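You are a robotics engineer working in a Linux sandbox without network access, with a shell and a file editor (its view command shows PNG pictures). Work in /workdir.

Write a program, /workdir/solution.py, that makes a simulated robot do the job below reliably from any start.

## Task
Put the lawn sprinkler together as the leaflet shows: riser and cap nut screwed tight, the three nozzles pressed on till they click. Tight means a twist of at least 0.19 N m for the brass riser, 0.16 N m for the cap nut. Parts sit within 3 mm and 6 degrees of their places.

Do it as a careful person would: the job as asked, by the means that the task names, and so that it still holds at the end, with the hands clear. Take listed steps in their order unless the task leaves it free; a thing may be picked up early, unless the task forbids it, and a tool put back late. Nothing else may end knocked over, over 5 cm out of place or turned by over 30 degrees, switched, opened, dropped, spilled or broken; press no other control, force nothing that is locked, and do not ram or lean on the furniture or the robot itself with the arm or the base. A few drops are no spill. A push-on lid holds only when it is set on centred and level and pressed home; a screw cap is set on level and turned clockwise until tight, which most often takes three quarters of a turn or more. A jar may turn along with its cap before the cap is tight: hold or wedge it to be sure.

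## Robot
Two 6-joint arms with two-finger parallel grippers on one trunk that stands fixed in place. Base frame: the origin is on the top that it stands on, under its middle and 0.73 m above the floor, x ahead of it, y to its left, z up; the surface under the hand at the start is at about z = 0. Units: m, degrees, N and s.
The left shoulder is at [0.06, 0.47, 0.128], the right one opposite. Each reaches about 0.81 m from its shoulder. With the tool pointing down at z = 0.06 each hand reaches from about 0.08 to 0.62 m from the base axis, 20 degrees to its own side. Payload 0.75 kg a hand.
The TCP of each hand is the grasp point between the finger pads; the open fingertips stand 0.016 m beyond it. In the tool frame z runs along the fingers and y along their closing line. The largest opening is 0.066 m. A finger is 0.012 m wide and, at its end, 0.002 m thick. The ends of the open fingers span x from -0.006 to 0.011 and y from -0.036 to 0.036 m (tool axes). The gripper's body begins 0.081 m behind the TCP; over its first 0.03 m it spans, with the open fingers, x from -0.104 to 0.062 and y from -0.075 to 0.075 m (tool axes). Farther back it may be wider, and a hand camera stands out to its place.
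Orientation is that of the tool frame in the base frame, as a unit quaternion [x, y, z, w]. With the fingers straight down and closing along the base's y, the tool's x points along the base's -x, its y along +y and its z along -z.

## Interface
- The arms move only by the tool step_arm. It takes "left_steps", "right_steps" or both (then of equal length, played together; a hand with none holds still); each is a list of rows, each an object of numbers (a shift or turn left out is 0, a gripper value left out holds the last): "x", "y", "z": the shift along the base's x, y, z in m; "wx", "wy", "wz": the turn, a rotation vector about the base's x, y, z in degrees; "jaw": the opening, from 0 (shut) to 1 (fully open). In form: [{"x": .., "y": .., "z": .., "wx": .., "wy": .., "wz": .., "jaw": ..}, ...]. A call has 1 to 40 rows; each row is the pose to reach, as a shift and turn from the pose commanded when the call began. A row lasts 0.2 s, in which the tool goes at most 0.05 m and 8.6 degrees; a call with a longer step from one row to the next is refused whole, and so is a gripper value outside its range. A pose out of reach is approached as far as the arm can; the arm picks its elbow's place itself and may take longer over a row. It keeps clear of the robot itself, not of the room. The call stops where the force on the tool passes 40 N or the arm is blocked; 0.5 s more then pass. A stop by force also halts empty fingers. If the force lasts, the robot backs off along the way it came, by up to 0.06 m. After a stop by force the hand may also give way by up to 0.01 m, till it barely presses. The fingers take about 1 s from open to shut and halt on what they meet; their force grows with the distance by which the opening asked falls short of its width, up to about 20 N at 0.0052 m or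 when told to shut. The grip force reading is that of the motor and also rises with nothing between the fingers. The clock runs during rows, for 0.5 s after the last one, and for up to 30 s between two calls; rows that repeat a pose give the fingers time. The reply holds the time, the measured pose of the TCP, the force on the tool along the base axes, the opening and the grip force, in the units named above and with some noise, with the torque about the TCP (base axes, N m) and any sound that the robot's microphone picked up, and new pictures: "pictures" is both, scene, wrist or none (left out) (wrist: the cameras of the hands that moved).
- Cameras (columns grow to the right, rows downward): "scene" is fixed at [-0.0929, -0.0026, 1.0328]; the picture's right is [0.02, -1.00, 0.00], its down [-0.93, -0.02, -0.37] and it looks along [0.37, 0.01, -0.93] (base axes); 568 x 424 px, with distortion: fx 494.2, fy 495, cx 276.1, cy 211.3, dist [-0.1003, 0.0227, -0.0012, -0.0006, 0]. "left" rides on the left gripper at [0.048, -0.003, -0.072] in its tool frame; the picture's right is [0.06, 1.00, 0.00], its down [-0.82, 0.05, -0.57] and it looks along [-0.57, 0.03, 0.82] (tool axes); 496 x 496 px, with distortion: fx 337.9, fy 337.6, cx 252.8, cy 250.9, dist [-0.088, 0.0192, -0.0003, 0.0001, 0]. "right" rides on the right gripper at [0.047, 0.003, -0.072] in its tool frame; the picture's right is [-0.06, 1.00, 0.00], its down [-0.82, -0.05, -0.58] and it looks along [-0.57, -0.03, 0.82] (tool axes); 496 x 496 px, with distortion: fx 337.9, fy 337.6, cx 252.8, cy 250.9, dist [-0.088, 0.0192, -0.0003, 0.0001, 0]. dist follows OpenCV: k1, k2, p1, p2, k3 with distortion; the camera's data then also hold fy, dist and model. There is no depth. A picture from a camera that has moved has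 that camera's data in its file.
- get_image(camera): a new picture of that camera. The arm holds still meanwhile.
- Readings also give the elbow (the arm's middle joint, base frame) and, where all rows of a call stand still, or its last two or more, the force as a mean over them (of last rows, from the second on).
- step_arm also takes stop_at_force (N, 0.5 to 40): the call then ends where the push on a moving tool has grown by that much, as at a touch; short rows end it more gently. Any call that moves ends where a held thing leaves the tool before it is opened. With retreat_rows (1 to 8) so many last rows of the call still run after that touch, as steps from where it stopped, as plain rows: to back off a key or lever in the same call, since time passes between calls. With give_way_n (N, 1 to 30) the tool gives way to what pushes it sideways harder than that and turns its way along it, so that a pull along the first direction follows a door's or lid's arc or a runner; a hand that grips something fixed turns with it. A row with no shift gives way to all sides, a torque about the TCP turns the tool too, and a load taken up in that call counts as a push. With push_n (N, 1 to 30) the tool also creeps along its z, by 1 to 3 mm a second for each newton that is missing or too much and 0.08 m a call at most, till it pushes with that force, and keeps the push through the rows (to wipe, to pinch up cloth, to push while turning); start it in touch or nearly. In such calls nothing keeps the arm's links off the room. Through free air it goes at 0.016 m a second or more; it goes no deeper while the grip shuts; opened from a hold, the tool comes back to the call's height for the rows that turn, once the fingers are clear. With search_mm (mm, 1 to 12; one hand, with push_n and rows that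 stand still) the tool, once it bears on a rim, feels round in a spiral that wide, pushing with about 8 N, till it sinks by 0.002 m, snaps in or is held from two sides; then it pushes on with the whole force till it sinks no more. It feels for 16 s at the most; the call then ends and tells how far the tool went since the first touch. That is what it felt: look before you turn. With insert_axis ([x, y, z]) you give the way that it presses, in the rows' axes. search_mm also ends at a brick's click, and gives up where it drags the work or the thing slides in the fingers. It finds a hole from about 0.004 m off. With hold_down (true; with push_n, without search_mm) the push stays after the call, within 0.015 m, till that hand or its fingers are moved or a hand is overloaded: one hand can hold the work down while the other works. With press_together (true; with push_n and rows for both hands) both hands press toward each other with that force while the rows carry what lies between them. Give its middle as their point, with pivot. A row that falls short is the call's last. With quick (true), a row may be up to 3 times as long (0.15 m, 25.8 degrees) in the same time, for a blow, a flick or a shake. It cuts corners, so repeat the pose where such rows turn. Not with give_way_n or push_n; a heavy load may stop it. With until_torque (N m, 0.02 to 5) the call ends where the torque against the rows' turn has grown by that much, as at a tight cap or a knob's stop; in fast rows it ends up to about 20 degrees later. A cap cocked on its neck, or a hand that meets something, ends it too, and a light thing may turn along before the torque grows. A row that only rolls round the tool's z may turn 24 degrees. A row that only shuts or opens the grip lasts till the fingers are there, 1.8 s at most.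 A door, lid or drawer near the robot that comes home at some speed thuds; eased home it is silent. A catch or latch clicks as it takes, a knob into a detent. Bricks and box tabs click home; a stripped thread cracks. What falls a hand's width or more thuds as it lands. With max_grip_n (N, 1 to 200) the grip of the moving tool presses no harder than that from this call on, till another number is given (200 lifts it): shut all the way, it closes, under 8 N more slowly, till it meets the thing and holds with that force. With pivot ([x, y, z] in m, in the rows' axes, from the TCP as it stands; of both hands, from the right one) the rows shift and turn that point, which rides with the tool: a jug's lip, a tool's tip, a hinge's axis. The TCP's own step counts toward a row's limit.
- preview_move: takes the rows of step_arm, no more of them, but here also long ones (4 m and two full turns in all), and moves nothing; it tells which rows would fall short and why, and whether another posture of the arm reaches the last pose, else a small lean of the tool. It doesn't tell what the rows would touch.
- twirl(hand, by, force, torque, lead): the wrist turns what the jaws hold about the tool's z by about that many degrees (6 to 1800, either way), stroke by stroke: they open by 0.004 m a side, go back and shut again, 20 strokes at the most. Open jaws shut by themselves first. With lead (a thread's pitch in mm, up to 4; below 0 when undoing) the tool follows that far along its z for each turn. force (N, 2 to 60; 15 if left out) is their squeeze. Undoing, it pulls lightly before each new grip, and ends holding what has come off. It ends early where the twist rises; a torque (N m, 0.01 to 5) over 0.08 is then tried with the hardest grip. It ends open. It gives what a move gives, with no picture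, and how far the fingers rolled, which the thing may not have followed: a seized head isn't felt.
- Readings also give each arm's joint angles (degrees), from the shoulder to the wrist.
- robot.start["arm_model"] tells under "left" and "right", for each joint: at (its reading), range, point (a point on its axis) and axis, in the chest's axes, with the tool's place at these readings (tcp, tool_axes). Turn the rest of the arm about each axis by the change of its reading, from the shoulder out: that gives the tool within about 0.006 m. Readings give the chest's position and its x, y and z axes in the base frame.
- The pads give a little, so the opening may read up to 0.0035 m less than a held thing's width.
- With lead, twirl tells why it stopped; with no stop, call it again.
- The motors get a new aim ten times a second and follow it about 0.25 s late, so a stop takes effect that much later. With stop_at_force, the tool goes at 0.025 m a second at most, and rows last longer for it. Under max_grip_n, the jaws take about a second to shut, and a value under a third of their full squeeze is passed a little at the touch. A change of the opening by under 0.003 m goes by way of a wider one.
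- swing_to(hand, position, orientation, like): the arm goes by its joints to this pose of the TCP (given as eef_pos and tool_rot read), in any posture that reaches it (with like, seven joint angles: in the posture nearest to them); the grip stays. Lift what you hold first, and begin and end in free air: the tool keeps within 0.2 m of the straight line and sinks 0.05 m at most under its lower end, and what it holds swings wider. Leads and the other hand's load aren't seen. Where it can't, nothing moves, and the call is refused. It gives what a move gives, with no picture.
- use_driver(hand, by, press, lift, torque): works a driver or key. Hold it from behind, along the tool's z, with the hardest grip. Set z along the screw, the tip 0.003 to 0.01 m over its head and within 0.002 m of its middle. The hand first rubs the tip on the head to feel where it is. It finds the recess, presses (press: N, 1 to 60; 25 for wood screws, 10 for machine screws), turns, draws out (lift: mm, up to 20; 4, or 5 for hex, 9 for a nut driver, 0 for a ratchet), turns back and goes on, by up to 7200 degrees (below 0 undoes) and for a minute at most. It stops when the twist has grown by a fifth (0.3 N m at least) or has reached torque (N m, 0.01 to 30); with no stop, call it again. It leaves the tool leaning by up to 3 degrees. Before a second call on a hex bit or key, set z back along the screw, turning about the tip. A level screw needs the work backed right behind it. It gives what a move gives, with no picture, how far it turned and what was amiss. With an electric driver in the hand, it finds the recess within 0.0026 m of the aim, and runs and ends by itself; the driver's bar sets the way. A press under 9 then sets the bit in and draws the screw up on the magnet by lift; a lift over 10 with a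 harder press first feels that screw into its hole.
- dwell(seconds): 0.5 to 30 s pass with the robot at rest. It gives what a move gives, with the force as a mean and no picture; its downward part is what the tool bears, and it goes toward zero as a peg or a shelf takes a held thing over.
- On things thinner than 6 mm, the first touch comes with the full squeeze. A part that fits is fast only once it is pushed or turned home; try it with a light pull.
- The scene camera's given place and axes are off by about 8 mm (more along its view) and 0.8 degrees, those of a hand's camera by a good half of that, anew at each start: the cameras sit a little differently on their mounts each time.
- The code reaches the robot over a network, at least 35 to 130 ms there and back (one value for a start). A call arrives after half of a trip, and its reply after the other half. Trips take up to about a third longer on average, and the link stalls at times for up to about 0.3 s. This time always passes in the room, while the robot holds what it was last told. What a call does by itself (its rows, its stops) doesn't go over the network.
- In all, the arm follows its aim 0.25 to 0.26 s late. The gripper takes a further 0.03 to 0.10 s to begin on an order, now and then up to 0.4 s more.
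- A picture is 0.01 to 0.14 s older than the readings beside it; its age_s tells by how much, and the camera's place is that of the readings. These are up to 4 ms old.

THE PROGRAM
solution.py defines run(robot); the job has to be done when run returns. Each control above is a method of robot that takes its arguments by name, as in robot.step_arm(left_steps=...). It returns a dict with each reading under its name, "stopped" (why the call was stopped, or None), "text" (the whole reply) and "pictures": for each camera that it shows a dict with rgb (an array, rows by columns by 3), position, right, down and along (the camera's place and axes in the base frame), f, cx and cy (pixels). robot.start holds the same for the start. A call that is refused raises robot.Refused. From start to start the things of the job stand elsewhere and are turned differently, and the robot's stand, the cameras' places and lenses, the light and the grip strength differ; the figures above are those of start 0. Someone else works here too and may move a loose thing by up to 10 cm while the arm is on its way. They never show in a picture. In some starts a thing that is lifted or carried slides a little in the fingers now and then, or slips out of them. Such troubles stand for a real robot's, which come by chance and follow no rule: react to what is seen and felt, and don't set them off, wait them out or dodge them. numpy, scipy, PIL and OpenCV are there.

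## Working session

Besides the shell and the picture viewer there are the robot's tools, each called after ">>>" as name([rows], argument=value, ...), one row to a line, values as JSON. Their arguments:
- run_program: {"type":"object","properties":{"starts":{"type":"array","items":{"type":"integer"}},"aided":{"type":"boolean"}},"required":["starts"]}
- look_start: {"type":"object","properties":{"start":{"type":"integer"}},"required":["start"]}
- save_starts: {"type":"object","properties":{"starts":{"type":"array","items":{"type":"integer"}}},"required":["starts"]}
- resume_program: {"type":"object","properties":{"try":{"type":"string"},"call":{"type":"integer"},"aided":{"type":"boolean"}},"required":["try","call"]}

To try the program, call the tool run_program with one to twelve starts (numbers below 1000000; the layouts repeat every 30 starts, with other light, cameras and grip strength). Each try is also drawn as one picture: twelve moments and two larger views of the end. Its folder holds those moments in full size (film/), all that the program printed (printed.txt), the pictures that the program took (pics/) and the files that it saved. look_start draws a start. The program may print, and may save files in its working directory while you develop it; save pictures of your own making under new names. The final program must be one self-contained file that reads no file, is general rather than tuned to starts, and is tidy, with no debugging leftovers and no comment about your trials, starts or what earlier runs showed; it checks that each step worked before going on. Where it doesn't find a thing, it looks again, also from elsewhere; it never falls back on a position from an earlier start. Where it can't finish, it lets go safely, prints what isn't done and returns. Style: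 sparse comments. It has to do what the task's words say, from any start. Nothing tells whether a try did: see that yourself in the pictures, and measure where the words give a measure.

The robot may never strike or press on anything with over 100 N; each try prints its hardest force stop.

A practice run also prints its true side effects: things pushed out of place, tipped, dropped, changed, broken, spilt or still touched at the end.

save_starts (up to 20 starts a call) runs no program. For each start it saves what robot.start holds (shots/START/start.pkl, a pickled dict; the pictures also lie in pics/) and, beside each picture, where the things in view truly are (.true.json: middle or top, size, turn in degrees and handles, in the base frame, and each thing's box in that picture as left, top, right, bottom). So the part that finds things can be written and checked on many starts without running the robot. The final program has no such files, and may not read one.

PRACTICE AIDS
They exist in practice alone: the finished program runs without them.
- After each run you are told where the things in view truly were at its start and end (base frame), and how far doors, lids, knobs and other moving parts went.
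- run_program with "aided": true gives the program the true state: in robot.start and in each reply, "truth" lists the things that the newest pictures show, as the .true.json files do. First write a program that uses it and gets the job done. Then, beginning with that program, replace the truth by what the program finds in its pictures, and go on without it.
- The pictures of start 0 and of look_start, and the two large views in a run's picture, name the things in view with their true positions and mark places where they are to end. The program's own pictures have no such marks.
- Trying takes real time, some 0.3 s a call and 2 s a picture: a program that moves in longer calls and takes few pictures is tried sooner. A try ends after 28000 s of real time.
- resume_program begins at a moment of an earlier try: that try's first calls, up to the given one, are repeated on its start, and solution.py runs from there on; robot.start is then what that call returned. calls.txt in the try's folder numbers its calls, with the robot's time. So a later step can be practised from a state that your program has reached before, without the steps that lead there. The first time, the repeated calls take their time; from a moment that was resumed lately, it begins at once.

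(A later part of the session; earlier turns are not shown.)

```bash
cd /workdir; cat src/40_arm.py src/50_bench.py
```

```text
# ---------------------------------------------------------------- the arms

JAW = 0.066
# Likely size of the errors: joint zeros, camera shift, camera turn, shoulder shift.
ERROR_SIZE = np.r_[2, 0.5, 0.6, 3, 2, 3, [6 * MM] * 3, [0.35] * 3, [2 * MM] * 3]


def friction(q):
    """How far friction holds each joint behind its command."""
    return np.array([0.14, 0.2 + 1.3 * norm(chain(q)[0][:2, 3]), 0.36, 0.24, 0.23, 0.2])


class Arm:
    """One arm, moved in true coordinates with its calibration and the friction of its joints allowed for.

    command: the pose last commanded. sag: by how much each joint's command leads it, apart from friction.
    """

    def __init__(self, robot, side):
        self.robot, self.side, self.outward = robot, side, np.sign(SHOULDER[side][1])
        self.heard, self.cast, self.elbow_room = [], np.zeros(3, np.float32), 0.04
        self.read(robot.start)
        self.command, self.sag, self.synchronised = chain(self.q)[0], np.zeros(6), False
        self.calibrate(np.zeros(15))

    def calibrate(self, errors):
        self.errors, self.zeros, self.base = errors, errors[:6], SHOULDER[self.side] + errors[12:]
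        self.mount = pose(errors[6:9]) @ MOUNT[self.side] @ pose(R=rot(*errors[9:12]))

    def read(self, reply):
        self.reply, self.q, self.width = reply, read_joints(self.side, reply), reply[self.side + '_grip_width']
        self.heard += [line for line in reply.get('text', '').splitlines() if line.startswith('heard')]
        return reply

    @property
    def aim(self):
        aim = joints_for(self.command)
        return self.q if aim is None else self.q + wrap(aim - self.q)

    @property
    def clicked(self):
        return any('snap' in sound or 'click' in sound for sound in self.heard)

    @property
    def lag(self):
        return self.aim - self.sag - self.q

    def tool(self, q=None):
        return pose(self.base) @ chain((self.q if q is None else q) + self.zeros)[0]

    def solve(self, T, slack=0):
        """Joint readings for a true tool pose; None if they come within the slack of a limit."""
        q = joints_for(pose(-self.base) @ T)
        if q is None:
            return None
        q = q - self.zeros
        q[5] = wrap(q[5])
        free = (q > LOWEST + slack).all() and (q < HIGHEST - slack).all() and q[0] * self.outward < 25
        return q if free and self.elbow_out(q) < self.elbow_room - slack * MM else None

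    def elbow_out(self, q):
        """How far the upper arm swings out towards the side wall, which comes closer behind the robot."""
        ahead, left, _ = leaning(q[1], q[0])[:, 2] * LINKS[1, 2]
        return left * self.outward + 0.4 * max(0, -0.11 - ahead)

    def synchronise(self):
        """Makes the commanded pose known, by commanding the present one outright. Only in free air."""
        at = {name: self.reply[f'{self.side}_{name}'] for name in ('eef_pos', 'tool_rot', 'joint angles')}
        self.command, self.synchronised = chain(self.q)[0], True
        self.read(self.robot.swing_to(hand=self.side, position=at['eef_pos'], orientation=at['tool_rot'],
                                      like=at['joint angles']))

    def send(self, poses, width=None, **options):
        """Commands these poses in turn; returns the reason if the move was stopped."""
        for first in range(0, len(poses), 40):
            batch = poses[first:first + 40]
            rows = [dict(zip(('x', 'y', 'z', 'wx', 'wy', 'wz'), difference(T, self.command).tolist())) for T in batch]
            if width is not None:
                rows[0]['jaw'] = float(np.clip(width / JAW, 0, 1))
            lead = (self.command - chain(self.q)[0])[:3, 3]
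            stopped = self.read(self.robot.step_arm(**{self.side + '_steps': rows}, **options))['stopped']
            if stopped:
                self.command, self.synchronised = pose(lead * ('torque' in stopped)) @ chain(self.q)[0], False
                return stopped
            self.command = batch[-1]
        return None

    def rest(self, rows=1, **options):
        return self.send([self.command] * rows, **options)

    def steer(self, aims, **options):
        """Commands these joint angles in turn."""
        poses = [self.command]
        for a, b in zip([self.aim, *aims], aims):
            step = difference(chain(b)[0], poses[-1])
            count = int(max(norm(step[:3]) / 0.046, norm(step[3:]) / (8 if abs(b - a)[:5].max() > 1e-6 else 23))) + 1
            poses += [chain(a + (b - a) * (i + 1) / count)[0] for i in range(count)]
        return self.send(poses[1:], **options)

    def play(self, waypoints, width=None, learning=1.0):
        """Goes through the joint waypoints; returns the reason if the move was stopped.

        learning: the share of the error at the end that is put down to sag; none where the hand may touch something.
        """
        start = q = self.q
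        aims, lag = [], np.clip(self.lag, -friction(q), friction(q))
        for target in waypoints:
            change, band = target - q, friction(target)
            heading = np.sign(change) * (abs(change) > 0.04)
            lag = np.where(heading, heading * band, lag)
            count = int(max(norm(jacobian(q)[:3] @ change) / 0.036, abs(change).max() / 7)) + 1
            aims += [q + change * (i + 1) / count + lag + self.sag for i in range(count)]
            q = target
        stopped = self.steer(aims, width=width)
        if not stopped:
            moved = ((self.q - start) * heading > 0.2) | (abs(change) > 2)
            self.sag = self.sag + learning * (self.lag - np.where(moved, heading * band, np.clip(self.lag, -band, band)))
        return stopped

    def line(self, goal, **options):
        """Goes straight to a pose nearby."""
        T = self.tool()
        step = difference(goal, T)
        count = int(norm(step[:3]) / 0.012) + 1
        between = [pose(T[:3, 3] + step[:3] * f, rot(*step[3:] * f) @ T[:3, :3]) for f in np.arange(1, count + 1) / count]
        waypoints = [q for q in (self.solve(T, -6) for T in between) if q is not None]
        if not waypoints:
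            raise Failure('a pose is out of reach')
        return self.play(waypoints, **options)

    def miss(self, goal, tip):
        T = self.tool()
        return np.r_[apply(goal, tip) - apply(T, tip), difference(goal, T)[3:]]

    def nudge(self, goal, tip, learning=0.4):
        """One small step to the goal. The wrist stands in for big joints that would have to reverse a little."""
        weight = 1 / np.array([0.25 * MM, 0.25 * MM, 0.7 * MM, 0.45, 0.45, 1.5])
        J, error = jacobian(self.q + self.zeros, tip) * weight[:, None], self.miss(goal, tip) * weight
        change, free = np.linalg.solve(J, error), np.ones(6, bool)
        for backward in ([0, 0.5, 0, 0.6, 0, 0.8], [0.04, 0.4, 0.3, 0.5, 0.1, 0.8]):
            free &= abs(change) > np.where(change * self.lag < 0, backward, [0, 0, 0, 0.35, 0, 0.3])
            change = np.zeros(6)
            if free.any():
                change[free] = np.linalg.lstsq(J[:, free], error, rcond=None)[0]
        return self.play([self.q + change], learning=learning)

    def approach(self, goal, tip, way=UP, side=0.001):
        """Comes to the goal in shrinking steps against this direction, correcting sideways on the way."""
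        tries = 2
        for _ in range(12):
            error, turn = self.miss(goal, tip).reshape(2, 3)
            left = -error @ way
            off = norm(error + left * way)
            if -0.003 < left < 0.0012:
                tries -= 1
                if off < side and norm(turn[:2]) < 2 or tries < 0:
                    break
            stay = max(0.45 * left - 0.0012, 0) if left > 0 else left * (left > -0.003)
            stay = left if off > 0.003 + 0.4 * left and left > 0 else stay
            target = pose(way * stay) @ goal
            if self.line(target) if norm(self.miss(target, tip)[:3]) > 0.02 else self.nudge(target, tip):
                raise Failure('the hand met something: ' + self.reply['stopped'])
            self.trace(goal, tip, way)

    def sink(self, goal, tip, free, give=0.005):
        """Goes steadily down to the goal. Below the free height over it, ends where the hand stays so far behind."""
        behind = 0
        for _ in range(40):
            above = -self.miss(goal, tip)[2]
            if above < 0.7 * MM or behind > give:
                break
            asked = min(0.004, above + 0.5 * MM) + behind
            clear = above - asked > free
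            if self.nudge(raised(goal, above - asked), tip, learning=0.3 * clear):
                break
            behind = 0 if clear else max(0, asked - above - self.miss(goal, tip)[2])
            self.trace(goal, tip, UP)

    def push(self, depth, tip):
        return self.steer([self.aim + np.linalg.solve(jacobian(self.q, tip), [0, 0, -depth, 0, 0, 0])])

    def relax(self):
        self.steer([self.q + self.sag])

    def roll(self, angle, step=7, **options):
        count, aim = int(abs(angle) / step) + 1, self.aim
        return self.steer([aim + np.eye(6)[5] * angle * (i + 1) / count for i in range(count)], **options)

    def twist(self):
        """The torque with which the hand turns clockwise."""
        readings = []
        for _ in range(3):
            self.rest()
            readings.append(-self.tool()[:3, 2] @ self.reply[self.side + '_ft_torque'])
        return np.mean(readings)

    def grip(self, width):
        self.rest(width=width)
        for _ in range(4):
            before = self.width
            if abs(before - width) < 0.7 * MM:
                break
            self.rest()
            if abs(self.width - before) < 0.2 * MM:
                break

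    def look(self):
        self.rest(pictures='wrist')
        return View(self, self.reply['pictures'][self.side])


def calibrate(arms, sightings, tips, foot):
    """Fits the arms' errors to sightings of the level foot and of the fingers. Returns the foot's place and the misfit."""
    def residuals(x):
        for arm, errors in zip(arms, x[2:].reshape(-1, 15)):
            arm.calibrate(errors * ERROR_SIZE)
        out = []
        for arm, q, seen in sightings:
            T = arm.tool(q) @ arm.mount @ seen
            out += [(apply(T, UP * 0.02) - [*x[:2], BOARD + 0.02]) / (0.5 * MM), T[:2, 2] / np.radians(0.15)]
        out += [apply(arm.mount, tip) / (0.3 * MM) for arm, tip in tips.items()]
        return np.concatenate([*out, x[2:]])

    start = np.concatenate([foot[:2], *[arm.errors / ERROR_SIZE for arm in arms]])
    x = least_squares(residuals, start, loss='soft_l1', f_scale=2, x_scale='jac', max_nfev=20).x
    misfit = abs(residuals(x)[:5 * len(sightings)]).max()
    return np.array([*x[:2], BOARD]), misfit


# ---------------------------------------------------------------- the bench

TIP = 0.016
BACK_OFF = 0.04


class Thing:
    def __init__(self, part, T):
        self.part, self.pose = part, T

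    @property
    def middle(self):
        return apply(self.pose, UP * self.part.band.mean())

    def columns(self):
        """Upright cylinders (x, y, radius, top) that enclose it."""
        rings = np.array([[*offset[:2], z, r] for shape, offset in self.part.pieces for r, z in shape.profile if r > 0]
                         + [[*offset[:2] * f, 0.012, 0.016] for _, offset in self.part.pieces[1:] for f in (0.4, 0.7)])
        centres = apply(self.pose, rings[:, :3])
        return np.c_[centres[:, :2], rings[:, 3], centres[:, 2] + rings[:, 3] * norm(self.pose[:2, 2])]


def hand_points(width):
    """Points on the fingers, their rail, the blocks on either side of it and the wrist, in the tool frame."""
    finger = [[4.5 + side * (5.2 + back * (0.18 if side > 0 else 0.35)), thick * (2 + 0.42 * back), 16 - back]
              for back in (0, 6, 14, 24, 36, 50, 65, 80) for side in (-1, 0, 1) for thick in (0, 1)]
    body = [[x, y, -81] for x in (-25, 0, 23) for y in np.linspace(-75, 75, 7)]
    body += [[x, y, z] for x, z in ((-104, -135), (-104, -104), (-86, -94), (-55, -104)) for y in (-24, 0, 24)]
    body += [[x, y, z] for x, z in ((38, -68), (52, -64), (62, -74)) for y in (-16, 16)]
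    body += [[x, y, z] for x in (-38, 38) for y in (-38, 38) for z in (-140, -200)]
    return np.vstack([*fingers(np.array(finger) * MM, width), np.array(body) * MM])


class Bench:
    """What stands where: the board with the foot at its middle, what is round the board, and the parts.

    squeeze: by how much the berth given to the furniture is cut, to get at a part that lies close to it.
    """

    def __init__(self):
        self.centre = np.array([0.36, 0.0, BOARD])
        self.loose, self.fitted, self.squeeze = [], [], 0.0

    @property
    def things(self):
        return self.loose + self.fitted

    def ground(self, X, margin=0.0):
        return BOARD * (abs(X[..., :2] - self.centre[:2]) < np.array([0.14, 0.35]) + margin).all(-1)

    def furniture(self, X, margin=0.0):
        """Height of the leaflet behind the board, the basket and tins to its right, the camera's stand and the walls."""
        x, y, margin = X[..., 0] - self.centre[0], X[..., 1] - self.centre[1], margin - self.squeeze
        leaflet = np.clip((x - 0.15 + margin) / 0.36, 0, 0.28) * (abs(y - 0.01) < 0.26 + 2 * margin)
        basket = (abs(x + 0.04) < 0.12 + margin) * (y < -0.405 + margin) * np.where(y < -0.44, 0.102, 0.088)
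        tins = (x > 0.245 - margin) * (y < -0.37 + margin) * np.where(y < -0.47, 0.108, 0.068)
        stand = np.hypot(X[..., 0] - 0.03, X[..., 1]) < 0.045 + margin
        walls = (abs(y) > 0.715 - margin) | (x > 0.34 - margin)
        return np.max([leaflet, basket, tins, stand, walls], 0)

    def obstacles(self, ignore=()):
        return np.vstack([[0, 0, 0, 0]] + [t.columns() for t in self.things if t not in ignore])

    def clearance(self, X, columns, margin):
        """The least height of these points over whatever is below them or within the margin beside them."""
        low, high = X[:, :2].min(0) - margin, X[:, :2].max(0) + margin
        columns = columns[((columns[:, :2] + columns[:, 2:3] > low) & (columns[:, :2] - columns[:, 2:3] < high)).all(1)]
        over = np.hypot(X[:, :1] - columns[:, 0], X[:, 1:2] - columns[:, 1]) < columns[:, 2] + margin
        tops = np.maximum((over * columns[:, 3]).max(1, initial=0), self.furniture(X, margin))
        return (X[:, 2] - np.maximum(np.where(tops > 0, tops + margin / 2, 0), self.ground(X, margin))).min()

    def cost(self, arm, poses, points, columns):
        """How awkward it is for the hand to pass through these poses; infinite if it cannot."""
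        joints = [arm.solve(T, 2) for T in poses]
        if any(q is None for q in joints) or np.ptp(joints, axis=0).max() > 45:
            return np.inf
        X = np.vstack([apply(T, points) for T in poses])
        if self.clearance(X, columns, 0.003) < 0.0008:
            return np.inf
        tight = sum(self.clearance(X, columns, margin) < 0.0008 for margin in (0.007, 0.014))
        q = np.array(joints)
        return 2 * tight + (max(0, 45 - q[:, 2].min()) / 16) ** 2 + (q[0, 3] / 45) ** 2 + (q[0, 5] / 120) ** 2

    def free_spots(self, radius, ignore):
        """Level places with room for a part, each with the distance to what stands nearest."""
        columns, around = self.obstacles(ignore), np.array([rot(z=angle)[:, 0] for angle in range(0, 360, 30)])
        for x in np.arange(0.15, 0.47, 0.02):
            for y in np.arange(-0.32, 0.4, 0.03):
                ring = [x, y, 0] + around * (radius + 0.02)
                room = (np.hypot(columns[:, 0] - x, columns[:, 1] - y) - columns[:, 2]).min() - radius
                if room > 0.025 and np.ptp(self.ground(ring)) == 0 and not self.furniture(ring, 0.03).any():
                    yield np.array([x, y, self.ground(ring)[0]]), room

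    def route(self, arm, goal, points, floor):
        """Joint waypoints to the goal that keep these points clear of everything, and over the floor between."""
        def lifted(q, height):
            T = arm.tool(q)
            inward = unit((arm.base - T[:3, 3]) * [1, 1, 0])
            for pull in sorted(np.arange(-20, 21) * 0.01, key=abs):
                higher = arm.solve(pose(inward * pull) @ raised(T, max(0, height - apply(T, points)[:, 2].min())))
                if higher is not None:
                    higher[5] = q[5] + wrap(higher[5] - q[5])
                    return higher
            return q

        def room(a, b):
            count = int(max(norm(jacobian(a)[:3] @ (b - a)) / 0.012, abs(b - a).max() / 6)) + 2
            return min(min(self.clearance(apply(arm.tool(q), points), columns, 0.01),
                           4 * (arm.elbow_room + 0.01 - arm.elbow_out(q))) for q in np.linspace(a, b, count))

        columns, options = self.obstacles(), []
        at_start, at_goal = min(room(arm.q, arm.q), 0), min(room(goal, goal), 0)
        near = norm(arm.tool(goal)[:3, 3] - arm.tool()[:3, 3]) < 0.03 and abs(goal - arm.q).max() < 25
        heights = [floor + extra for extra in (0, 0.02, 0.045, 0.075, 0.11, 0.15)]
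        open_space = [np.array([-35 * arm.outward, 0, 80, 0, 100, roll]) for roll in (arm.q[5], goal[5])]
        for height, via in [(0.0, [])] * int(near) + [(height, via) for via in ([], open_space) for height in heights]:
            first, last = lifted(arm.q, height), lifted(goal, height)
            over = [lifted(q, height) for a, b in zip([first, *via], [*via, last])
                    for q in np.linspace(a, b, 3 + int(abs(b - a)[:3].max() / 20))]
            ends = min(room(arm.q, first) - at_start, room(last, goal) - at_goal) + 0.012
            options.append((min(ends, *map(room, over, over[1:])), [arm.q, *over, goal]))
            if options[-1][0] >= 0.011:
                break
        least, way = best(options)
        self.log('ROUTE', len(options), least, at_start, at_goal) if len(options) > 6 else None
        if least < min(at_start, at_goal) - 0.04:
            raise NoWay('the arm has no clear way')
        return [b for a, b in zip(way, way[1:]) if abs(b - a).max() > 0.01] or [goal]


def grip_frame(part, lean, centred=False):
    """The tool's pose in the part's frame. With lean above 0 the fingers point away from the hand's camera."""
    (low, high), cosine, sine = part.band, np.cos(np.radians(lean)), abs(np.sin(np.radians(lean)))
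    steep = abs(lean) > 30
    depth = max((high - low) / 2 * max(abs(cosine), 0.8), 0.0045 if steep else 0.0055)
    level = min(low + depth * cosine + 0.0052 * sine, high - 0.0025) if cosine > 0 else (low + high) / 2
    return pose(UP * level, rot(y=-lean) @ DOWN) @ pose([0 if centred else -0.0045 if steep else -0.0035, 0, depth - TIP])


def backed(T, distance=BACK_OFF):
    return T @ pose(UP * -distance)


def spun(T, angle):
    return T @ pose(R=rot(z=angle))


def opening(part):
    return min(part.width + 0.016, JAW)
```

```bash
cd /workdir; cat src/60_hands.py src/70_survey.py
```

```text
# ---------------------------------------------------------------- handling

SPINS = range(-180, 180, 15)
SIGHT_LINE = unit(np.array([-0.33, 0, 0.94]))


class Hands:
    """Moves the two arms about the bench, one at a time, and picks parts up and puts them down.

    load: the part in the active hand. hold: its pose in that hand's tool frame.
    """

    def __init__(self, robot):
        self.arms = [Arm(robot, side) for side in SHOULDER]
        self.bench = Bench()
        self.out = list(self.arms)
        self.load = self.hold = None

    def travel(self, arm, goal, width=None):
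        for other in self.arms:
            if other is not arm:
                self.park(other)
        q = arm.solve(goal, -4)
        if q is None:
            raise NoWay('a pose is out of reach')
        self.out = [arm]
        self.follow(arm, q, width)

    def follow(self, arm, q, width):
        if not arm.synchronised:
            arm.synchronise()
        points = hand_points(max(arm.width, width or 0))
        if self.load:
            points = np.vstack([points, apply(self.hold, self.load.points[::3])])
        if arm.play(self.bench.route(arm, q, points, 0.06 if self.load else 0.11), width):
            raise Failure('the arm was ' + arm.reply['stopped'])

    def park(self, arm):
        if arm in self.out:
            self.follow(arm, arm.solve(pose(SHOULDER[arm.side] + [0.24, 0, 0.14], DOWN), -15), JAW)
            self.out.remove(arm)

    def viewpoint(self, arm, point, distance, spin=0, least_lean=0):
        """A clear tool pose from which the camera sees the point ahead of the fingertips, or None."""
        heading, columns = bearing(point - arm.base), self.bench.obstacles()
        for lean, sign, further in product(range(least_lean, 50, 5), (-1, 1), (0, 0.02, 0.04)):
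            R = leaning(sign * lean, heading) @ rot(z=spin) @ DOWN
            T = pose(point - R @ (arm.mount[:3, 3] + SIGHT_LINE * (distance + further)), R)
            if arm.solve(T, 4) is not None and self.bench.clearance(apply(T, hand_points(JAW)), columns, 0.015) > 0.012:
                return T
        return None

    def look_from(self, arm, T):
        try:
            self.travel(arm, T, JAW)
        except NoWay:
            return None
        return arm.look()

    def look_at(self, arm, point, distance, spin=0, least_lean=0):
        T = self.viewpoint(arm, point, distance, spin, least_lean)
        return None if T is None else self.look_from(arm, T)

    def pick_costs(self, arm, thing, grip):
        """How awkward it is to take the thing with this grip, for each spin about the thing's axis."""
        points, columns = hand_points(opening(thing.part)), self.bench.obstacles([thing])
        lowest = apply(thing.pose, thing.part.points)[:, 2].min()
        resting = raised(thing.pose, np.clip(BOARD * (lowest > BOARD / 2) - lowest, -0.005, 0.005))
        costs = np.full(len(SPINS), np.inf)
        for i, spin in enumerate(SPINS):
            T = spun(resting, spin) @ grip
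            if tilt(-T[:3, 2]) < 62 and abs(T[2, 1]) < 0.45:
                poses = [T, backed(T, 0.02), backed(T), raised(T, 0.03)]
                costs[i] = self.bench.cost(arm, poses, points, columns) + 6 * abs(T[2, 1])
        return costs

    def holds(self, arm):
        return abs(arm.width - self.load.width + 0.0015) < 0.0035

    def inspect(self, arm, view):
        """Measures how the load sits in the fingers; it may have slid or swivelled between the pads."""
        if not self.holds(arm):
            raise Failure(f'the {self.load.name} is not in the fingers')
        pinch, axis = apply(self.hold, UP * self.load.band.mean()), self.hold[:3, 2]
        square, fits = pose(R=turning(axis, axis * [1, 0, 1])) @ pose(-pinch) @ self.hold, []
        near = [(0, 0, 0), (6, 0, 0), (-6, 0, 0), (13, 0, 0), (-13, 0, 0), (0, 0, 4), (0, 0, -3), (8, 0, 4), (-8, 0, 4),
                (0, 4, 0), (0, -4, 0)]
        far = [(swivel, x, z) for swivel in range(-90, 91, 15) for x, z in ((0, 0), (0, 6), (5, 3), (-5, 3))]
        for changes in (near, far):
            for swivel, x, z in changes:
                guess = view.tool @ pose(pinch * [1, 0, 1] + [x * MM, 0, z * MM], rot(y=swivel)) @ square
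                share, T = fit([view], self.load, guess, (1.5, 0.4, 1, 0.5, 3, 0.5 if self.load.round else 2),
                               fine=(10, 6, 4, 2.5, 2), axes=view.tool[:3, :3], held=True)
                fits.append((share + 0.04 * (not fits) - abs(swivel) / 600, T))
            share, T = best(fits)
            if share > 0.5:
                break
        self.note('held', view, self.load, T, share, view.tool @ self.hold)
        self.hold = inv(view.tool) @ T
        return T

    def measure(self, thing, view):
        """Brings the thing's pose up to date from close by. Forgets the thing if it is no longer there."""
        lean = 0.5 if tilt(thing.pose[:3, 2]) < 3 else 3
        doubt = (6, 6, 1.5, lean, lean, 3 if lean > 1 or not thing.part.round else 0.5)
        share, T = best(fit([view], thing.part, thing.pose, doubt, rough, fine)
                        for rough, fine in (((), (8, 5, 3, 2)), ((), (22, 14, 8, 5, 3, 2)), ((30, 15, 8), (8, 5, 3, 2))))
        self.note('loose', view, thing.part, T, share, thing.pose)
        if share < 0.4:
            self.bench.loose.remove(thing)
            raise Failure(f'the {thing.part.name} is not where it was')
        thing.pose = T

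    def take(self, arm, thing, grip):
        self.travel(arm, backed(thing.pose @ grip), opening(thing.part))
        for _ in range(2):
            before = thing.middle
            self.measure(thing, arm.look())
            goal = thing.pose @ grip
            if norm(thing.middle - before) < 0.008:
                break
            self.travel(arm, backed(goal))
        self.bench.loose.remove(thing)
        arm.approach(goal, UP * TIP, -goal[:3, 2])
        self.log('at grasp', arm.miss(goal, UP * TIP) * [1e3, 1e3, 1e3, 1, 1, 1])
        self.load, self.hold = thing.part, inv(arm.tool()) @ thing.pose
        arm.grip(0)
        self.log('gripped', arm.width, arm.reply[arm.side + '_grip_force'])
        if not self.holds(arm):
            raise Failure(f'the fingers missed the {thing.part.name}')

    def rise(self, arm, height, way=UP):
        """Lifts the hand by this much, or as far as the arm reaches."""
        T = arm.tool()
        for part in (1, 0.8, 0.6, 0.4, 0.2):
            goal = pose(way * height * part) @ T
            if arm.solve(goal) is not None:
                return arm.line(goal)
        return None

    def release(self, arm, clear=0.04):
        part, self.load = self.load, None
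        arm.relax()
        arm.grip(opening(part))
        self.rise(arm, clear, -arm.tool()[:3, 2])


# ---------------------------------------------------------------- finding things

# Places to look at, in two rounds: ahead of the foot, and from it towards the arm that looks.
STATIONS = [[(0.06, 0.14), (0.15, 0.35), (0.0, 0.35), (-0.14, 0.3), (-0.18, 0.07)],
            [(0.13, 0.0), (0.17, 0.25), (0.16, 0.45), (0.02, 0.32), (-0.06, 0.16), (-0.27, 0.16), (-0.2, 0.4)]]


class Survey(Hands):
    """Calibrates the arms on the sprinkler's foot and finds the loose parts."""

    @property
    def foot(self):
        return self.bench.fitted[0].pose[:3, 3]

    def seek_foot(self, view, expected=None):
        """The best fit of the foot anywhere in this view, with the arm not yet calibrated."""
        points = [point for point, size, _ in view.blobs('green') if 0.09 < size < 0.25]
        points += [] if expected is None else [expected]
        return best([(0.0, None)] + [fit([view], FOOT, pose([*point[:2], BOARD]), (30, 30, 30, 6, 6, 1),
                                         (60, 40, 20, 10), (8, 5, 3, 2, 2)) for point in points])

    def glance(self, arm, station, turn=0):
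        """A view of a place from afar, from whichever side the arm can give it; or None."""
        for distance in (0.36, 0.3):
            for spin in (0, -50, 50, -110, 110):
                view = self.look_at(arm, station, distance, wrap(spin + 50 * turn, 260))
                if view:
                    return view
        return None

    def stations(self, arm, places):
        return [(self.bench.centre + [x, y * arm.outward, 0]) * [1, 1, 0] for x, y in places]

    def find_foot(self):
        for place in [(0, 0), *STATIONS[0]]:
            for arm in self.arms:
                view = self.glance(arm, *self.stations(arm, [place]))
                share, T = self.seek_foot(view) if view else (0, None)
                if share > 0.4:
                    return np.array([*T[:2, 3], BOARD])
        raise Failure('the foot was not found')

    def set_bench(self, foot):
        self.bench.centre = foot
        self.bench.fitted = [Thing(FOOT, pose(foot)), Thing(CONNECTOR, pose(foot + [0.072, 0, 0.012], rot(y=90)))]
        for arm in self.arms:
            arm.elbow_room = max(0.04, 0.172 + foot[1] * arm.outward)

    def prepare(self):
        ring = np.array([rot(z=angle)[:, 0] for angle in range(30, 331, 5)]) * 0.105
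        for _ in range(3):
            foot, sightings, tips, misfit = self.find_foot(), [], {}, np.inf
            for arm in self.arms:
                self.set_bench(foot)
                views, greys = [], []
                for spin, lean, distance in ((0, 30, 0.27), (-85, 0, 0.25), (0, 0, 0.25), (85, 0, 0.25)):
                    view = self.look_at(arm, foot + UP * 0.015, distance, spin, lean)
                    share, T = self.seek_foot(view, foot) if view else (0, None)
                    if share > 0.4:
                        self.note('cal', view, FOOT, T, share, pose(foot))
                        views.append(view)
                        sightings.append((arm, view.q, inv(view.camera) @ T))
                        board = apply(T, ring)
                        greys.append(sample(view.log, view.pixels(board[view.shows(board)])[None])[0])
                if len(views) < 2:
                    break
                grey = np.nanmedian(np.vstack(greys), 0)
                arm.cast, tips[arm] = grey - grey.mean(), find_fingers(views)
                foot, misfit = calibrate(self.arms, sightings, tips, foot)
                self.log('calibrated', foot * 1e3, misfit, arm.errors * np.r_[[1] * 6, [1e3] * 3, 1, 1, 1, [1e3] * 3])
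            if len(tips) == 2 and misfit < 8:
                return self.set_bench(foot)
        raise Failure('the arms could not be calibrated')

    def sight(self, view):
        """Measures where the foot stands now, and moves all that is fitted on it along."""
        if self.load:
            view.hidden = view.hidden | view.silhouette(self.load, view.tool @ self.hold, 6)
        unmasked = view.hidden
        for thing in self.bench.fitted[2:]:
            if thing.part is not SCREEN:
                view.hidden = view.hidden | view.silhouette(thing.part, thing.pose, 5)
        level = pose([*self.foot[:2], BOARD])
        share, T = fit([view], FOOT, level, (3, 3, 1, 0.15, 0.15, 1), (12,), (6, 3, 2, 2))
        if share < 0.45:
            rough = self.seek_foot(view, self.foot)[1]
            if rough is not None:
                level = pose([*rough[:2, 3], BOARD])
                share, T = best([(share, T), fit([view], FOOT, level, (8, 8, 1, 0.15, 0.15, 1), (24, 12), (6, 3, 2, 2))])
        self.note('foot', view, FOOT, T, share, pose(self.foot))
        view.hidden = unmasked
        if share < 0.25:
            raise Failure('the foot is not where it was')
        shift = pose(T[:3, 3] - self.foot)
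        for thing in self.bench.fitted:
            thing.pose = shift @ thing.pose

    def stereo(self, arm, point, distance, turn):
        """Two tool poses that show the point from different sides, if there are any."""
        options = []
        for spin, lean in ((-60, 0), (60, 0), (0, 0), (0, 25), (-110, 0), (110, 0), (-60, 20), (60, 20))[::-1 if turn else 1]:
            T = self.viewpoint(arm, point, distance, spin, lean)
            if T is not None:
                ray = (T @ arm.mount)[:3, 3] - point
                between = point + ray * np.linspace(0.1, 1, 12)[:, None]
                options.append((T, ray, (between[:, 2] < self.bench.furniture(between, 0.006)).any()))
        pairs = [(min(tilt(a[1], b[1]), 30) - 15 * (int(a[2]) + int(b[2])), (a[0], b[0]))
                 for i, a in enumerate(options) for b in options[i + 1:] if tilt(a[1], b[1]) > 12]
        return best(pairs)[1] if pairs else ()

    def examine(self, arm, point, kinds, turn=0):
        """Looks closely at a place, and notes the thing that lies there if it is of one of these kinds."""
        poses = self.stereo(arm, point, 0.26 if ROTOR in kinds[:1] else 0.19, turn)
        views = [self.look_from(arm, T) for T in sorted(poses, key=lambda T: abs(arm.solve(T) - arm.q).max())]
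        if not views or None in views:
            return
        score, T, part = best((*recognise(views, part, point, self.bench.things), part) for part in kinds)
        self.note('examined', views[-1], part, T, score)
        thing = Thing(part, T)
        if score > 1.27 and all(norm(thing.middle - other.middle) > 0.014 for other in self.bench.things):
            self.bench.loose.append(thing)

    def candidates(self, views, kinds):
        """Places where these views may show one of these kinds, the likeliest first: (belief, point, kinds)."""
        found = []
        for view in views:
            for colour in {part.colour for part in kinds}:
                for point, size, outline in view.blobs(colour, self.bench.things):
                    long, short = sorted(cv2.minAreaRect(outline)[1], reverse=True)
                    likeness = {part: 1 - abs(np.log(size / part.width / 1.05)) / 0.55 for part in kinds if part.colour == colour}
                    if (max(likeness.values()) > 0 and long < 2.6 * short and -0.05 < point[0] < self.bench.centre[0] + 0.28
                            and norm(point - view.eye) < 0.6 and self.bench.furniture(point, -0.012) < 0.07):
                        found.append((point, likeness))
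        groups = []
        for point, likeness in sorted(found, key=lambda item: -max(item[1].values())):
            group = next((g for g in groups if norm(g[1] - point) < 0.025 and g[2][0] in likeness), None)
            if group:
                group[0] += max(likeness.values()) / 2
            else:
                order = sorted((part for part in likeness if likeness[part] > -0.3), key=lambda part: -likeness[part])
                groups.append([max(likeness.values()), point, order])
        return sorted(groups, key=lambda group: -group[0])

    def missing(self, wanted):
        left = list(wanted)
        for thing in self.bench.loose:
            if thing.part in left:
                left.remove(thing.part)
        return left

    def scan(self, arm, points, wanted, turn):
        """Looks at these points from above, then closely at whatever might be a missing part."""
        views, tried = [view for view in (self.glance(arm, point, turn) for point in points) if view], []
        for _ in range(12):
            options = [(point, kinds) for _, point, kinds in self.candidates(views, set(self.missing(wanted)))
                       if norm(point - arm.base) < 0.68 and all(norm(point - other) > 0.02 for other in tried)]
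            if not options:
                return
            tried.append(options[0][0])
            self.examine(arm, *options[0], turn)

    def survey(self, wanted, hint=None):
        """Searches the bench till the wanted parts are all known, or all of it has been seen from two sides."""
        rounds = [(arm, self.stations(arm, places), turn) for turn, places in enumerate(STATIONS) for arm in self.arms[::-1]]
        if hint is not None:
            rounds.insert(0, (min(self.arms, key=lambda arm: norm(arm.base - hint) - 0.1 * (arm in self.out)), [hint], 0))
        for arm, points, turn in rounds:
            if self.missing(wanted):
                self.scan(arm, points, wanted, turn)
```

```bash
cd /workdir; cat src/75_plan.py; cat dev/hooks.py
```

```text
# ---------------------------------------------------------------- planning

HOVER = 0.03


class Step:
    """A part's way home. The heights are those of its lower end, given in mm over the foot's and kept from the seat.

    top: what it must pass over. entry: where the fit gets close. inside: below this it is in. aim: for the hand.
    """

    def __init__(self, part, seat, top, entry, inside, aim, torque=0):
        self.part, self.seat, self.torque = part, seat * MM, torque
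        self.top, self.entry, self.inside, self.aim = (np.array([top, entry, inside, aim]) - seat) * MM


STEPS = [Step(SCREEN, 26, 43.5, 43.5, 33, 25.5), Step(RISER, 31.6, 52.6, 43.5, 40.5, 35.5, torque=0.19),
         Step(BUSH, 61.6, 110.6, 100, 80, 61), Step(ROTOR, 73.4, 110.6, 100, 85, 73),
         Step(NUT, 99.8, 110.6, 110.6, 110, 107.5, torque=0.16), *[Step(NOZZLE, 86.1, 95.4, 95.4, 88.6, 80)] * 3]


def cheapest(options):
    return min([(np.inf, None), *options], key=lambda option: option[0])


class Planner(Survey):
    """Chooses hands, grips and resting places.

    bare: the spigots that have no nozzle yet. setbacks: how often the present step has gone wrong.
    """

    def __init__(self, robot):
        super().__init__(robot)
        self.bare, self.setbacks = [0, 1, 2], 0

    @property
    def rotor(self):
        return self.bench.fitted[5]

    def targets(self, step):
        return list(self.bare) if step.part is NOZZLE else [0]

    def place(self, step, target):
        out = self.rotor.pose[:3, :3] @ SPIGOTS[target] if step.part is NOZZLE else 0
        return pose(self.foot + UP * step.seat + out)

    def put_costs(self, arm, step, target, hold):
        """How awkward it is to fit a part that is held like this, for each spin about the part's axis."""
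        points, columns = hand_points(opening(step.part)), self.bench.obstacles()
        poses = [spun(self.place(step, target), spin) @ inv(hold) for spin in SPINS]
        return np.array([self.bench.cost(arm, [raised(T, max(step.aim, 0) + 0.008), raised(T, step.top + HOVER)],
                                         points, columns) for T in poses])

    def endings(self, step):
        """The ways to fit a part: arm, grip, and the cost for each spin with which the part may be taken."""
        found = []
        for arm in self.arms:
            for lean in (0, 10, 20, 30):
                grip = grip_frame(step.part, lean)
                costs = np.min([self.put_costs(arm, step, target, inv(grip)) for target in self.targets(step)], 0)
                costs = costs.min() if step.part.round else np.tile(costs.reshape(3, -1).min(0), 3)
                if np.isfinite(costs).any():
                    found.append((arm, grip, costs + lean / 10 * (1 + self.setbacks)))
        return found

    def best_pick(self, thing, ways):
        """The cheapest of these ways to take the thing: cost, and (arm, thing, grip)."""
        options = []
        for arm, grip, further in ways:
            costs = self.pick_costs(arm, thing, grip) + further
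            options.append((costs.min(), (arm, thing, pose(R=rot(z=SPINS[costs.argmin()])) @ grip)))
        return cheapest(options)

    def spots(self, arm, thing, endings):
        """A few free places in this arm's reach, each with the cost of fitting an upright part from there."""
        def stretch(arm, spot):
            return 25 * max(0, abs(norm((spot - arm.base)[:2]) - 0.42) - 0.06)

        def guess(spot, room):
            onward = min(stretch(taker, spot) + np.min(costs) for taker, _, costs in endings)
            return stretch(arm, spot) + onward + 60 * max(0, 0.07 - room) + 2 * norm(spot - thing.middle)

        found = []
        radius = norm(thing.part.points[:, :2], axis=1).max()
        for spot, _ in sorted(self.bench.free_spots(radius, [thing]), key=lambda item: guess(*item))[:40]:
            if len(found) < 5 and all(norm(spot - other) > 0.035 for _, other in found):
                cost = self.best_pick(Thing(thing.part, pose(spot)), endings)[0]
                found += [(cost, spot)] * int(cost < np.inf)
        return found

    def best_rest(self, arm, part, hold, spots, limit=np.inf):
        """The cheapest way to set a held part down: cost, and the tool's pose.

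        A part that cannot be stood up yet is laid down so that the next grip can stand it up.
        """
        def left(angle):
            return tilt(rot(y=angle) @ DOWN @ hold[:3, 2])

        def penalty(angle):
            return abs(angle) / 30 + (left(angle) / 8 if left(angle) < 27 else 12 + abs(left(angle) - 100) / 6)

        def regrip(spot, heading):
            lying = pose(spot, leaning(110, heading)) @ pose(UP * -part.band.mean())
            lying = Thing(part, raised(lying, spot[2] - apply(lying, part.points)[:, 2].min()))
            return self.best_pick(lying, [(arm, grip_frame(part, lean), 0) for lean in (-60, 70)])[0]

        points, columns, found = hand_points(opening(part)), self.bench.obstacles(), (limit, None)
        for angle in sorted(np.arange(-60, 61, 5), key=penalty):
            resting = pose(R=rot(y=angle) @ DOWN)
            resting = pose(-apply(resting @ hold, UP * part.band.mean())) @ resting
            resting = raised(resting, -apply(resting @ hold, part.points)[:, 2].min())
            for further, spot in spots:
                for spin in SPINS:
                    T, cost = spun(pose(spot), spin) @ resting, further + penalty(angle)
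                    if cost < found[0] - 0.3:
                        cost += self.bench.cost(arm, [T, backed(T), raised(T, HOVER)], points, columns)
                        if left(angle) >= 27 and cost < found[0]:
                            cost += regrip(spot, bearing((T @ hold)[:3, 2]))
                        found = cheapest([found, (cost, T)])
        return found

    def best_shift(self, thing, endings, limit):
        """The cheapest way to move the thing to where it is easier to fit: cost, and (arm, thing, grip)."""
        found = (limit, None)
        for arm in self.arms:
            leans = range(-120, 121, 10) if thing.part.round else range(-30, 31, 10)
            picks = [(lean, *self.best_pick(thing, [(arm, grip_frame(thing.part, lean), 0)])) for lean in leans]
            picks = sorted((pick for pick in picks if pick[1] < found[0]), key=lambda pick: abs(pick[0]))
            spots = self.spots(arm, thing, endings) if picks else []
            for _, cost, way in picks:
                rest, T = self.best_rest(arm, thing.part, inv(way[2]), spots, found[0] - cost)
                if T is not None:
                    found = (cost + rest, way)
        return found

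    def plan(self, step):
        """How to take a part for this step next, and whether it can then go straight to its place."""
        things = [thing for thing in self.bench.loose if thing.part is step.part]
        if not things:
            raise Failure(f'no {step.part.name} was found')
        endings = self.endings(step)
        if not endings:
            raise Failure(f'the place of the {step.part.name} is out of reach')
        for self.bench.squeeze in np.arange(0, 0.04, 0.005):
            cost, way = cheapest(self.best_pick(thing, endings) for thing in things)
            shift = cheapest(self.best_shift(thing, endings, cost - 4) for thing in things)[1] if cost > 5 else None
            if shift or way:
                self.log('plan', step.part.name, cost, 'shift' if shift else 'direct', (shift or way)[0].side, tilt(-(shift or way)[2][:3, 2]), 'squeeze', self.bench.squeeze)
                return shift or way, shift is None
        self.bench.squeeze = 0.0
        self.bench.loose.remove(things[0])
        raise Failure(f'the fingers cannot get at the {step.part.name}')




# ================= dev only =================
import pickle, sys, os, time
np.set_printoptions(precision=2, suppress=True, linewidth=200)
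LOG = []; OUT = open('out.txt', 'w'); NOTES = []; VIEWS = []


class Rec:
    def __init__(s, robot):
        s.r = robot; s.start = robot.start; s.Refused = robot.Refused; LOG.append(('start', None, robot.start)); s.truth = {}
        s.keep(robot.start)
    def keep(s, rep):
        for name in {t['name'] for t in rep.get('truth') or []}:
            s.truth[name] = [t for t in rep['truth'] if t['name'] == name]
    def __getattr__(s, name):
        def f(**kw):
            rep = getattr(s.r, name)(**kw); LOG.append((name, kw, rep)); s.keep(rep)
            t = rep.get('text', '')
            extra = [l for l in t.split('\n') if l.startswith(('heard', 'stopped')) or (l and 'pictures' not in kw and not l.startswith(('time_s', 'left_', 'right_', 'chest', 'left joints', 'right joints', 'truth', 'taken')))]
            if extra: log('   text:', ' | '.join(extra)[:400])
            return rep
        return f


def log(*a):
    print(f'[{len(LOG) - 1} {LOG[-1][2].get("time_s", 0):.0f}s]', *[round(float(x), 4) if isinstance(x, float) else x for x in a], file=OUT, flush=True)


def _note(self, tag, view, part, T, share, guess=None):
    if T is None: return log(tag, part.name, 'NONE')
    d = difference(T, guess) * [1e3, 1e3, 1e3, 1, 1, 1] if guess is not None else ''
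    tr = [t for t in LOG[-1][2].get('truth') or [] if t['name'] == TRUE.get(part)]
    tr = min(tr, key=lambda t: norm(t['centre'][:2] - T[:2, 3])) if tr and tag != 'cal' else None
    log(tag, part.name, 'share %.2f' % share, 'pos', T[:3, 3] * 1e3, 'tilt %.1f' % tilt(T[:3, 2]), 'moved', d, f"TRUE {tr['centre'][:2]} {tr['foot_top_z'][0]} t{tr['tilt']} y{tr['yaw']:.0f}" if tr else '')
    VIEWS.append(dict(call=len(LOG) - 1, tag=tag, part=part.name, T=T, share=share, guess=guess, side=view.arm.side, errors=view.arm.errors, cast=view.arm.cast, hold=self.hold,
                      load=self.load and self.load.name, fitted=[(t.part.name, t.pose) for t in self.bench.fitted], loose=[(t.part.name, t.pose) for t in self.bench.loose]))
    sc = 3; im = np.clip((view.rgb[:, :, ::-1] / 255.) ** 0.7 * 255, 0, 255).astype(np.uint8)
    im = cv2.resize(im, None, fx=sc, fy=sc, interpolation=cv2.INTER_CUBIC)
    eye = apply(inv(T), view.eye); X, t, o = part.edges(eye, norm(eye) / 338 * 4); uv = view.pixels(apply(T, X))
    if not len(uv): return
    for q, k in zip(uv, o): cv2.circle(im, tuple(np.round(((q + .5) * sc - .5) * 16).astype(int)), 22, (0, 255, 0) if k else (255, 0, 255), -1, cv2.LINE_AA, 4)
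    uv = np.clip(uv, 0, 495); c = (uv.min(0) + uv.max(0)) / 2; r = np.ptp(uv, axis=0).max() / 2 + 22
    im = cv2.resize(cv2.getRectSubPix(im, (int(r * 2 * sc),) * 2, tuple(c * sc)), (200, 200), interpolation=cv2.INTER_AREA)
    cv2.putText(im, f'{len(LOG) - 1} {tag} {share:.2f}', (3, 13), 0, 0.45, (0, 255, 255), 1); NOTES.append((len(LOG) - 1, tag, im))


def _trace(self, goal, tip, way):
    e = self.miss(goal, tip); u = rot(z=-self.q[0]); left = -e[:3] @ way
    log('   step left %.1f' % (left * 1e3), 'side', (u @ (e[:3] + left * way))[:2] * 1e3, 'turn', u @ e[3:], 'F', self.reply[self.side + '_ft_force'])


Arm.trace = _trace
Arm.log = Bench.log = staticmethod(log)
Hands.note = _note
Hands.log = staticmethod(log)
PARTS = {p.name: p for p in (FOOT, SCREEN, RISER, BUSH, ROTOR, NUT, NOZZLE, CONNECTOR, SPIGOT)}
TRUE = {FOOT: 'sprinkler foot', SCREEN: 'grit screen', RISER: 'brass riser', BUSH: 'bearing bush', ROTOR: 'three-arm rotor', NUT: 'cap nut', NOZZLE: 'arm nozzle'}


def _checkpoint(job):
    log('CHECKPOINT', job.done)


Job.checkpoint = _checkpoint


def _finish():
    pickle.dump(LOG, open('log.pkl', 'wb')); pickle.dump((NOTES, VIEWS), open('notes.pkl', 'wb'))


_inner_run = run


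def run(robot):
    import threading, signal, traceback
    def late(*a): raise KeyboardInterrupt('watchdog')
    try:
        signal.signal(signal.SIGALRM, late); signal.alarm(int(LIMIT))
    except Exception as e:
        print('no alarm', e)
    def kill():
        threading.Event().wait(LIMIT + 45); sys.stdout.flush(); os._exit(3)
    threading.Thread(target=kill, daemon=True).start()
    t0 = time.time()
    try:
        _inner_run(Rec(robot))
    except BaseException:
        log(traceback.format_exc()); print(traceback.format_exc()[-700:])
    finally:
        print('calls', len(LOG), 'real %.0f' % (time.time() - t0), 'cpu %.0f' % time.process_time()); _finish()
```

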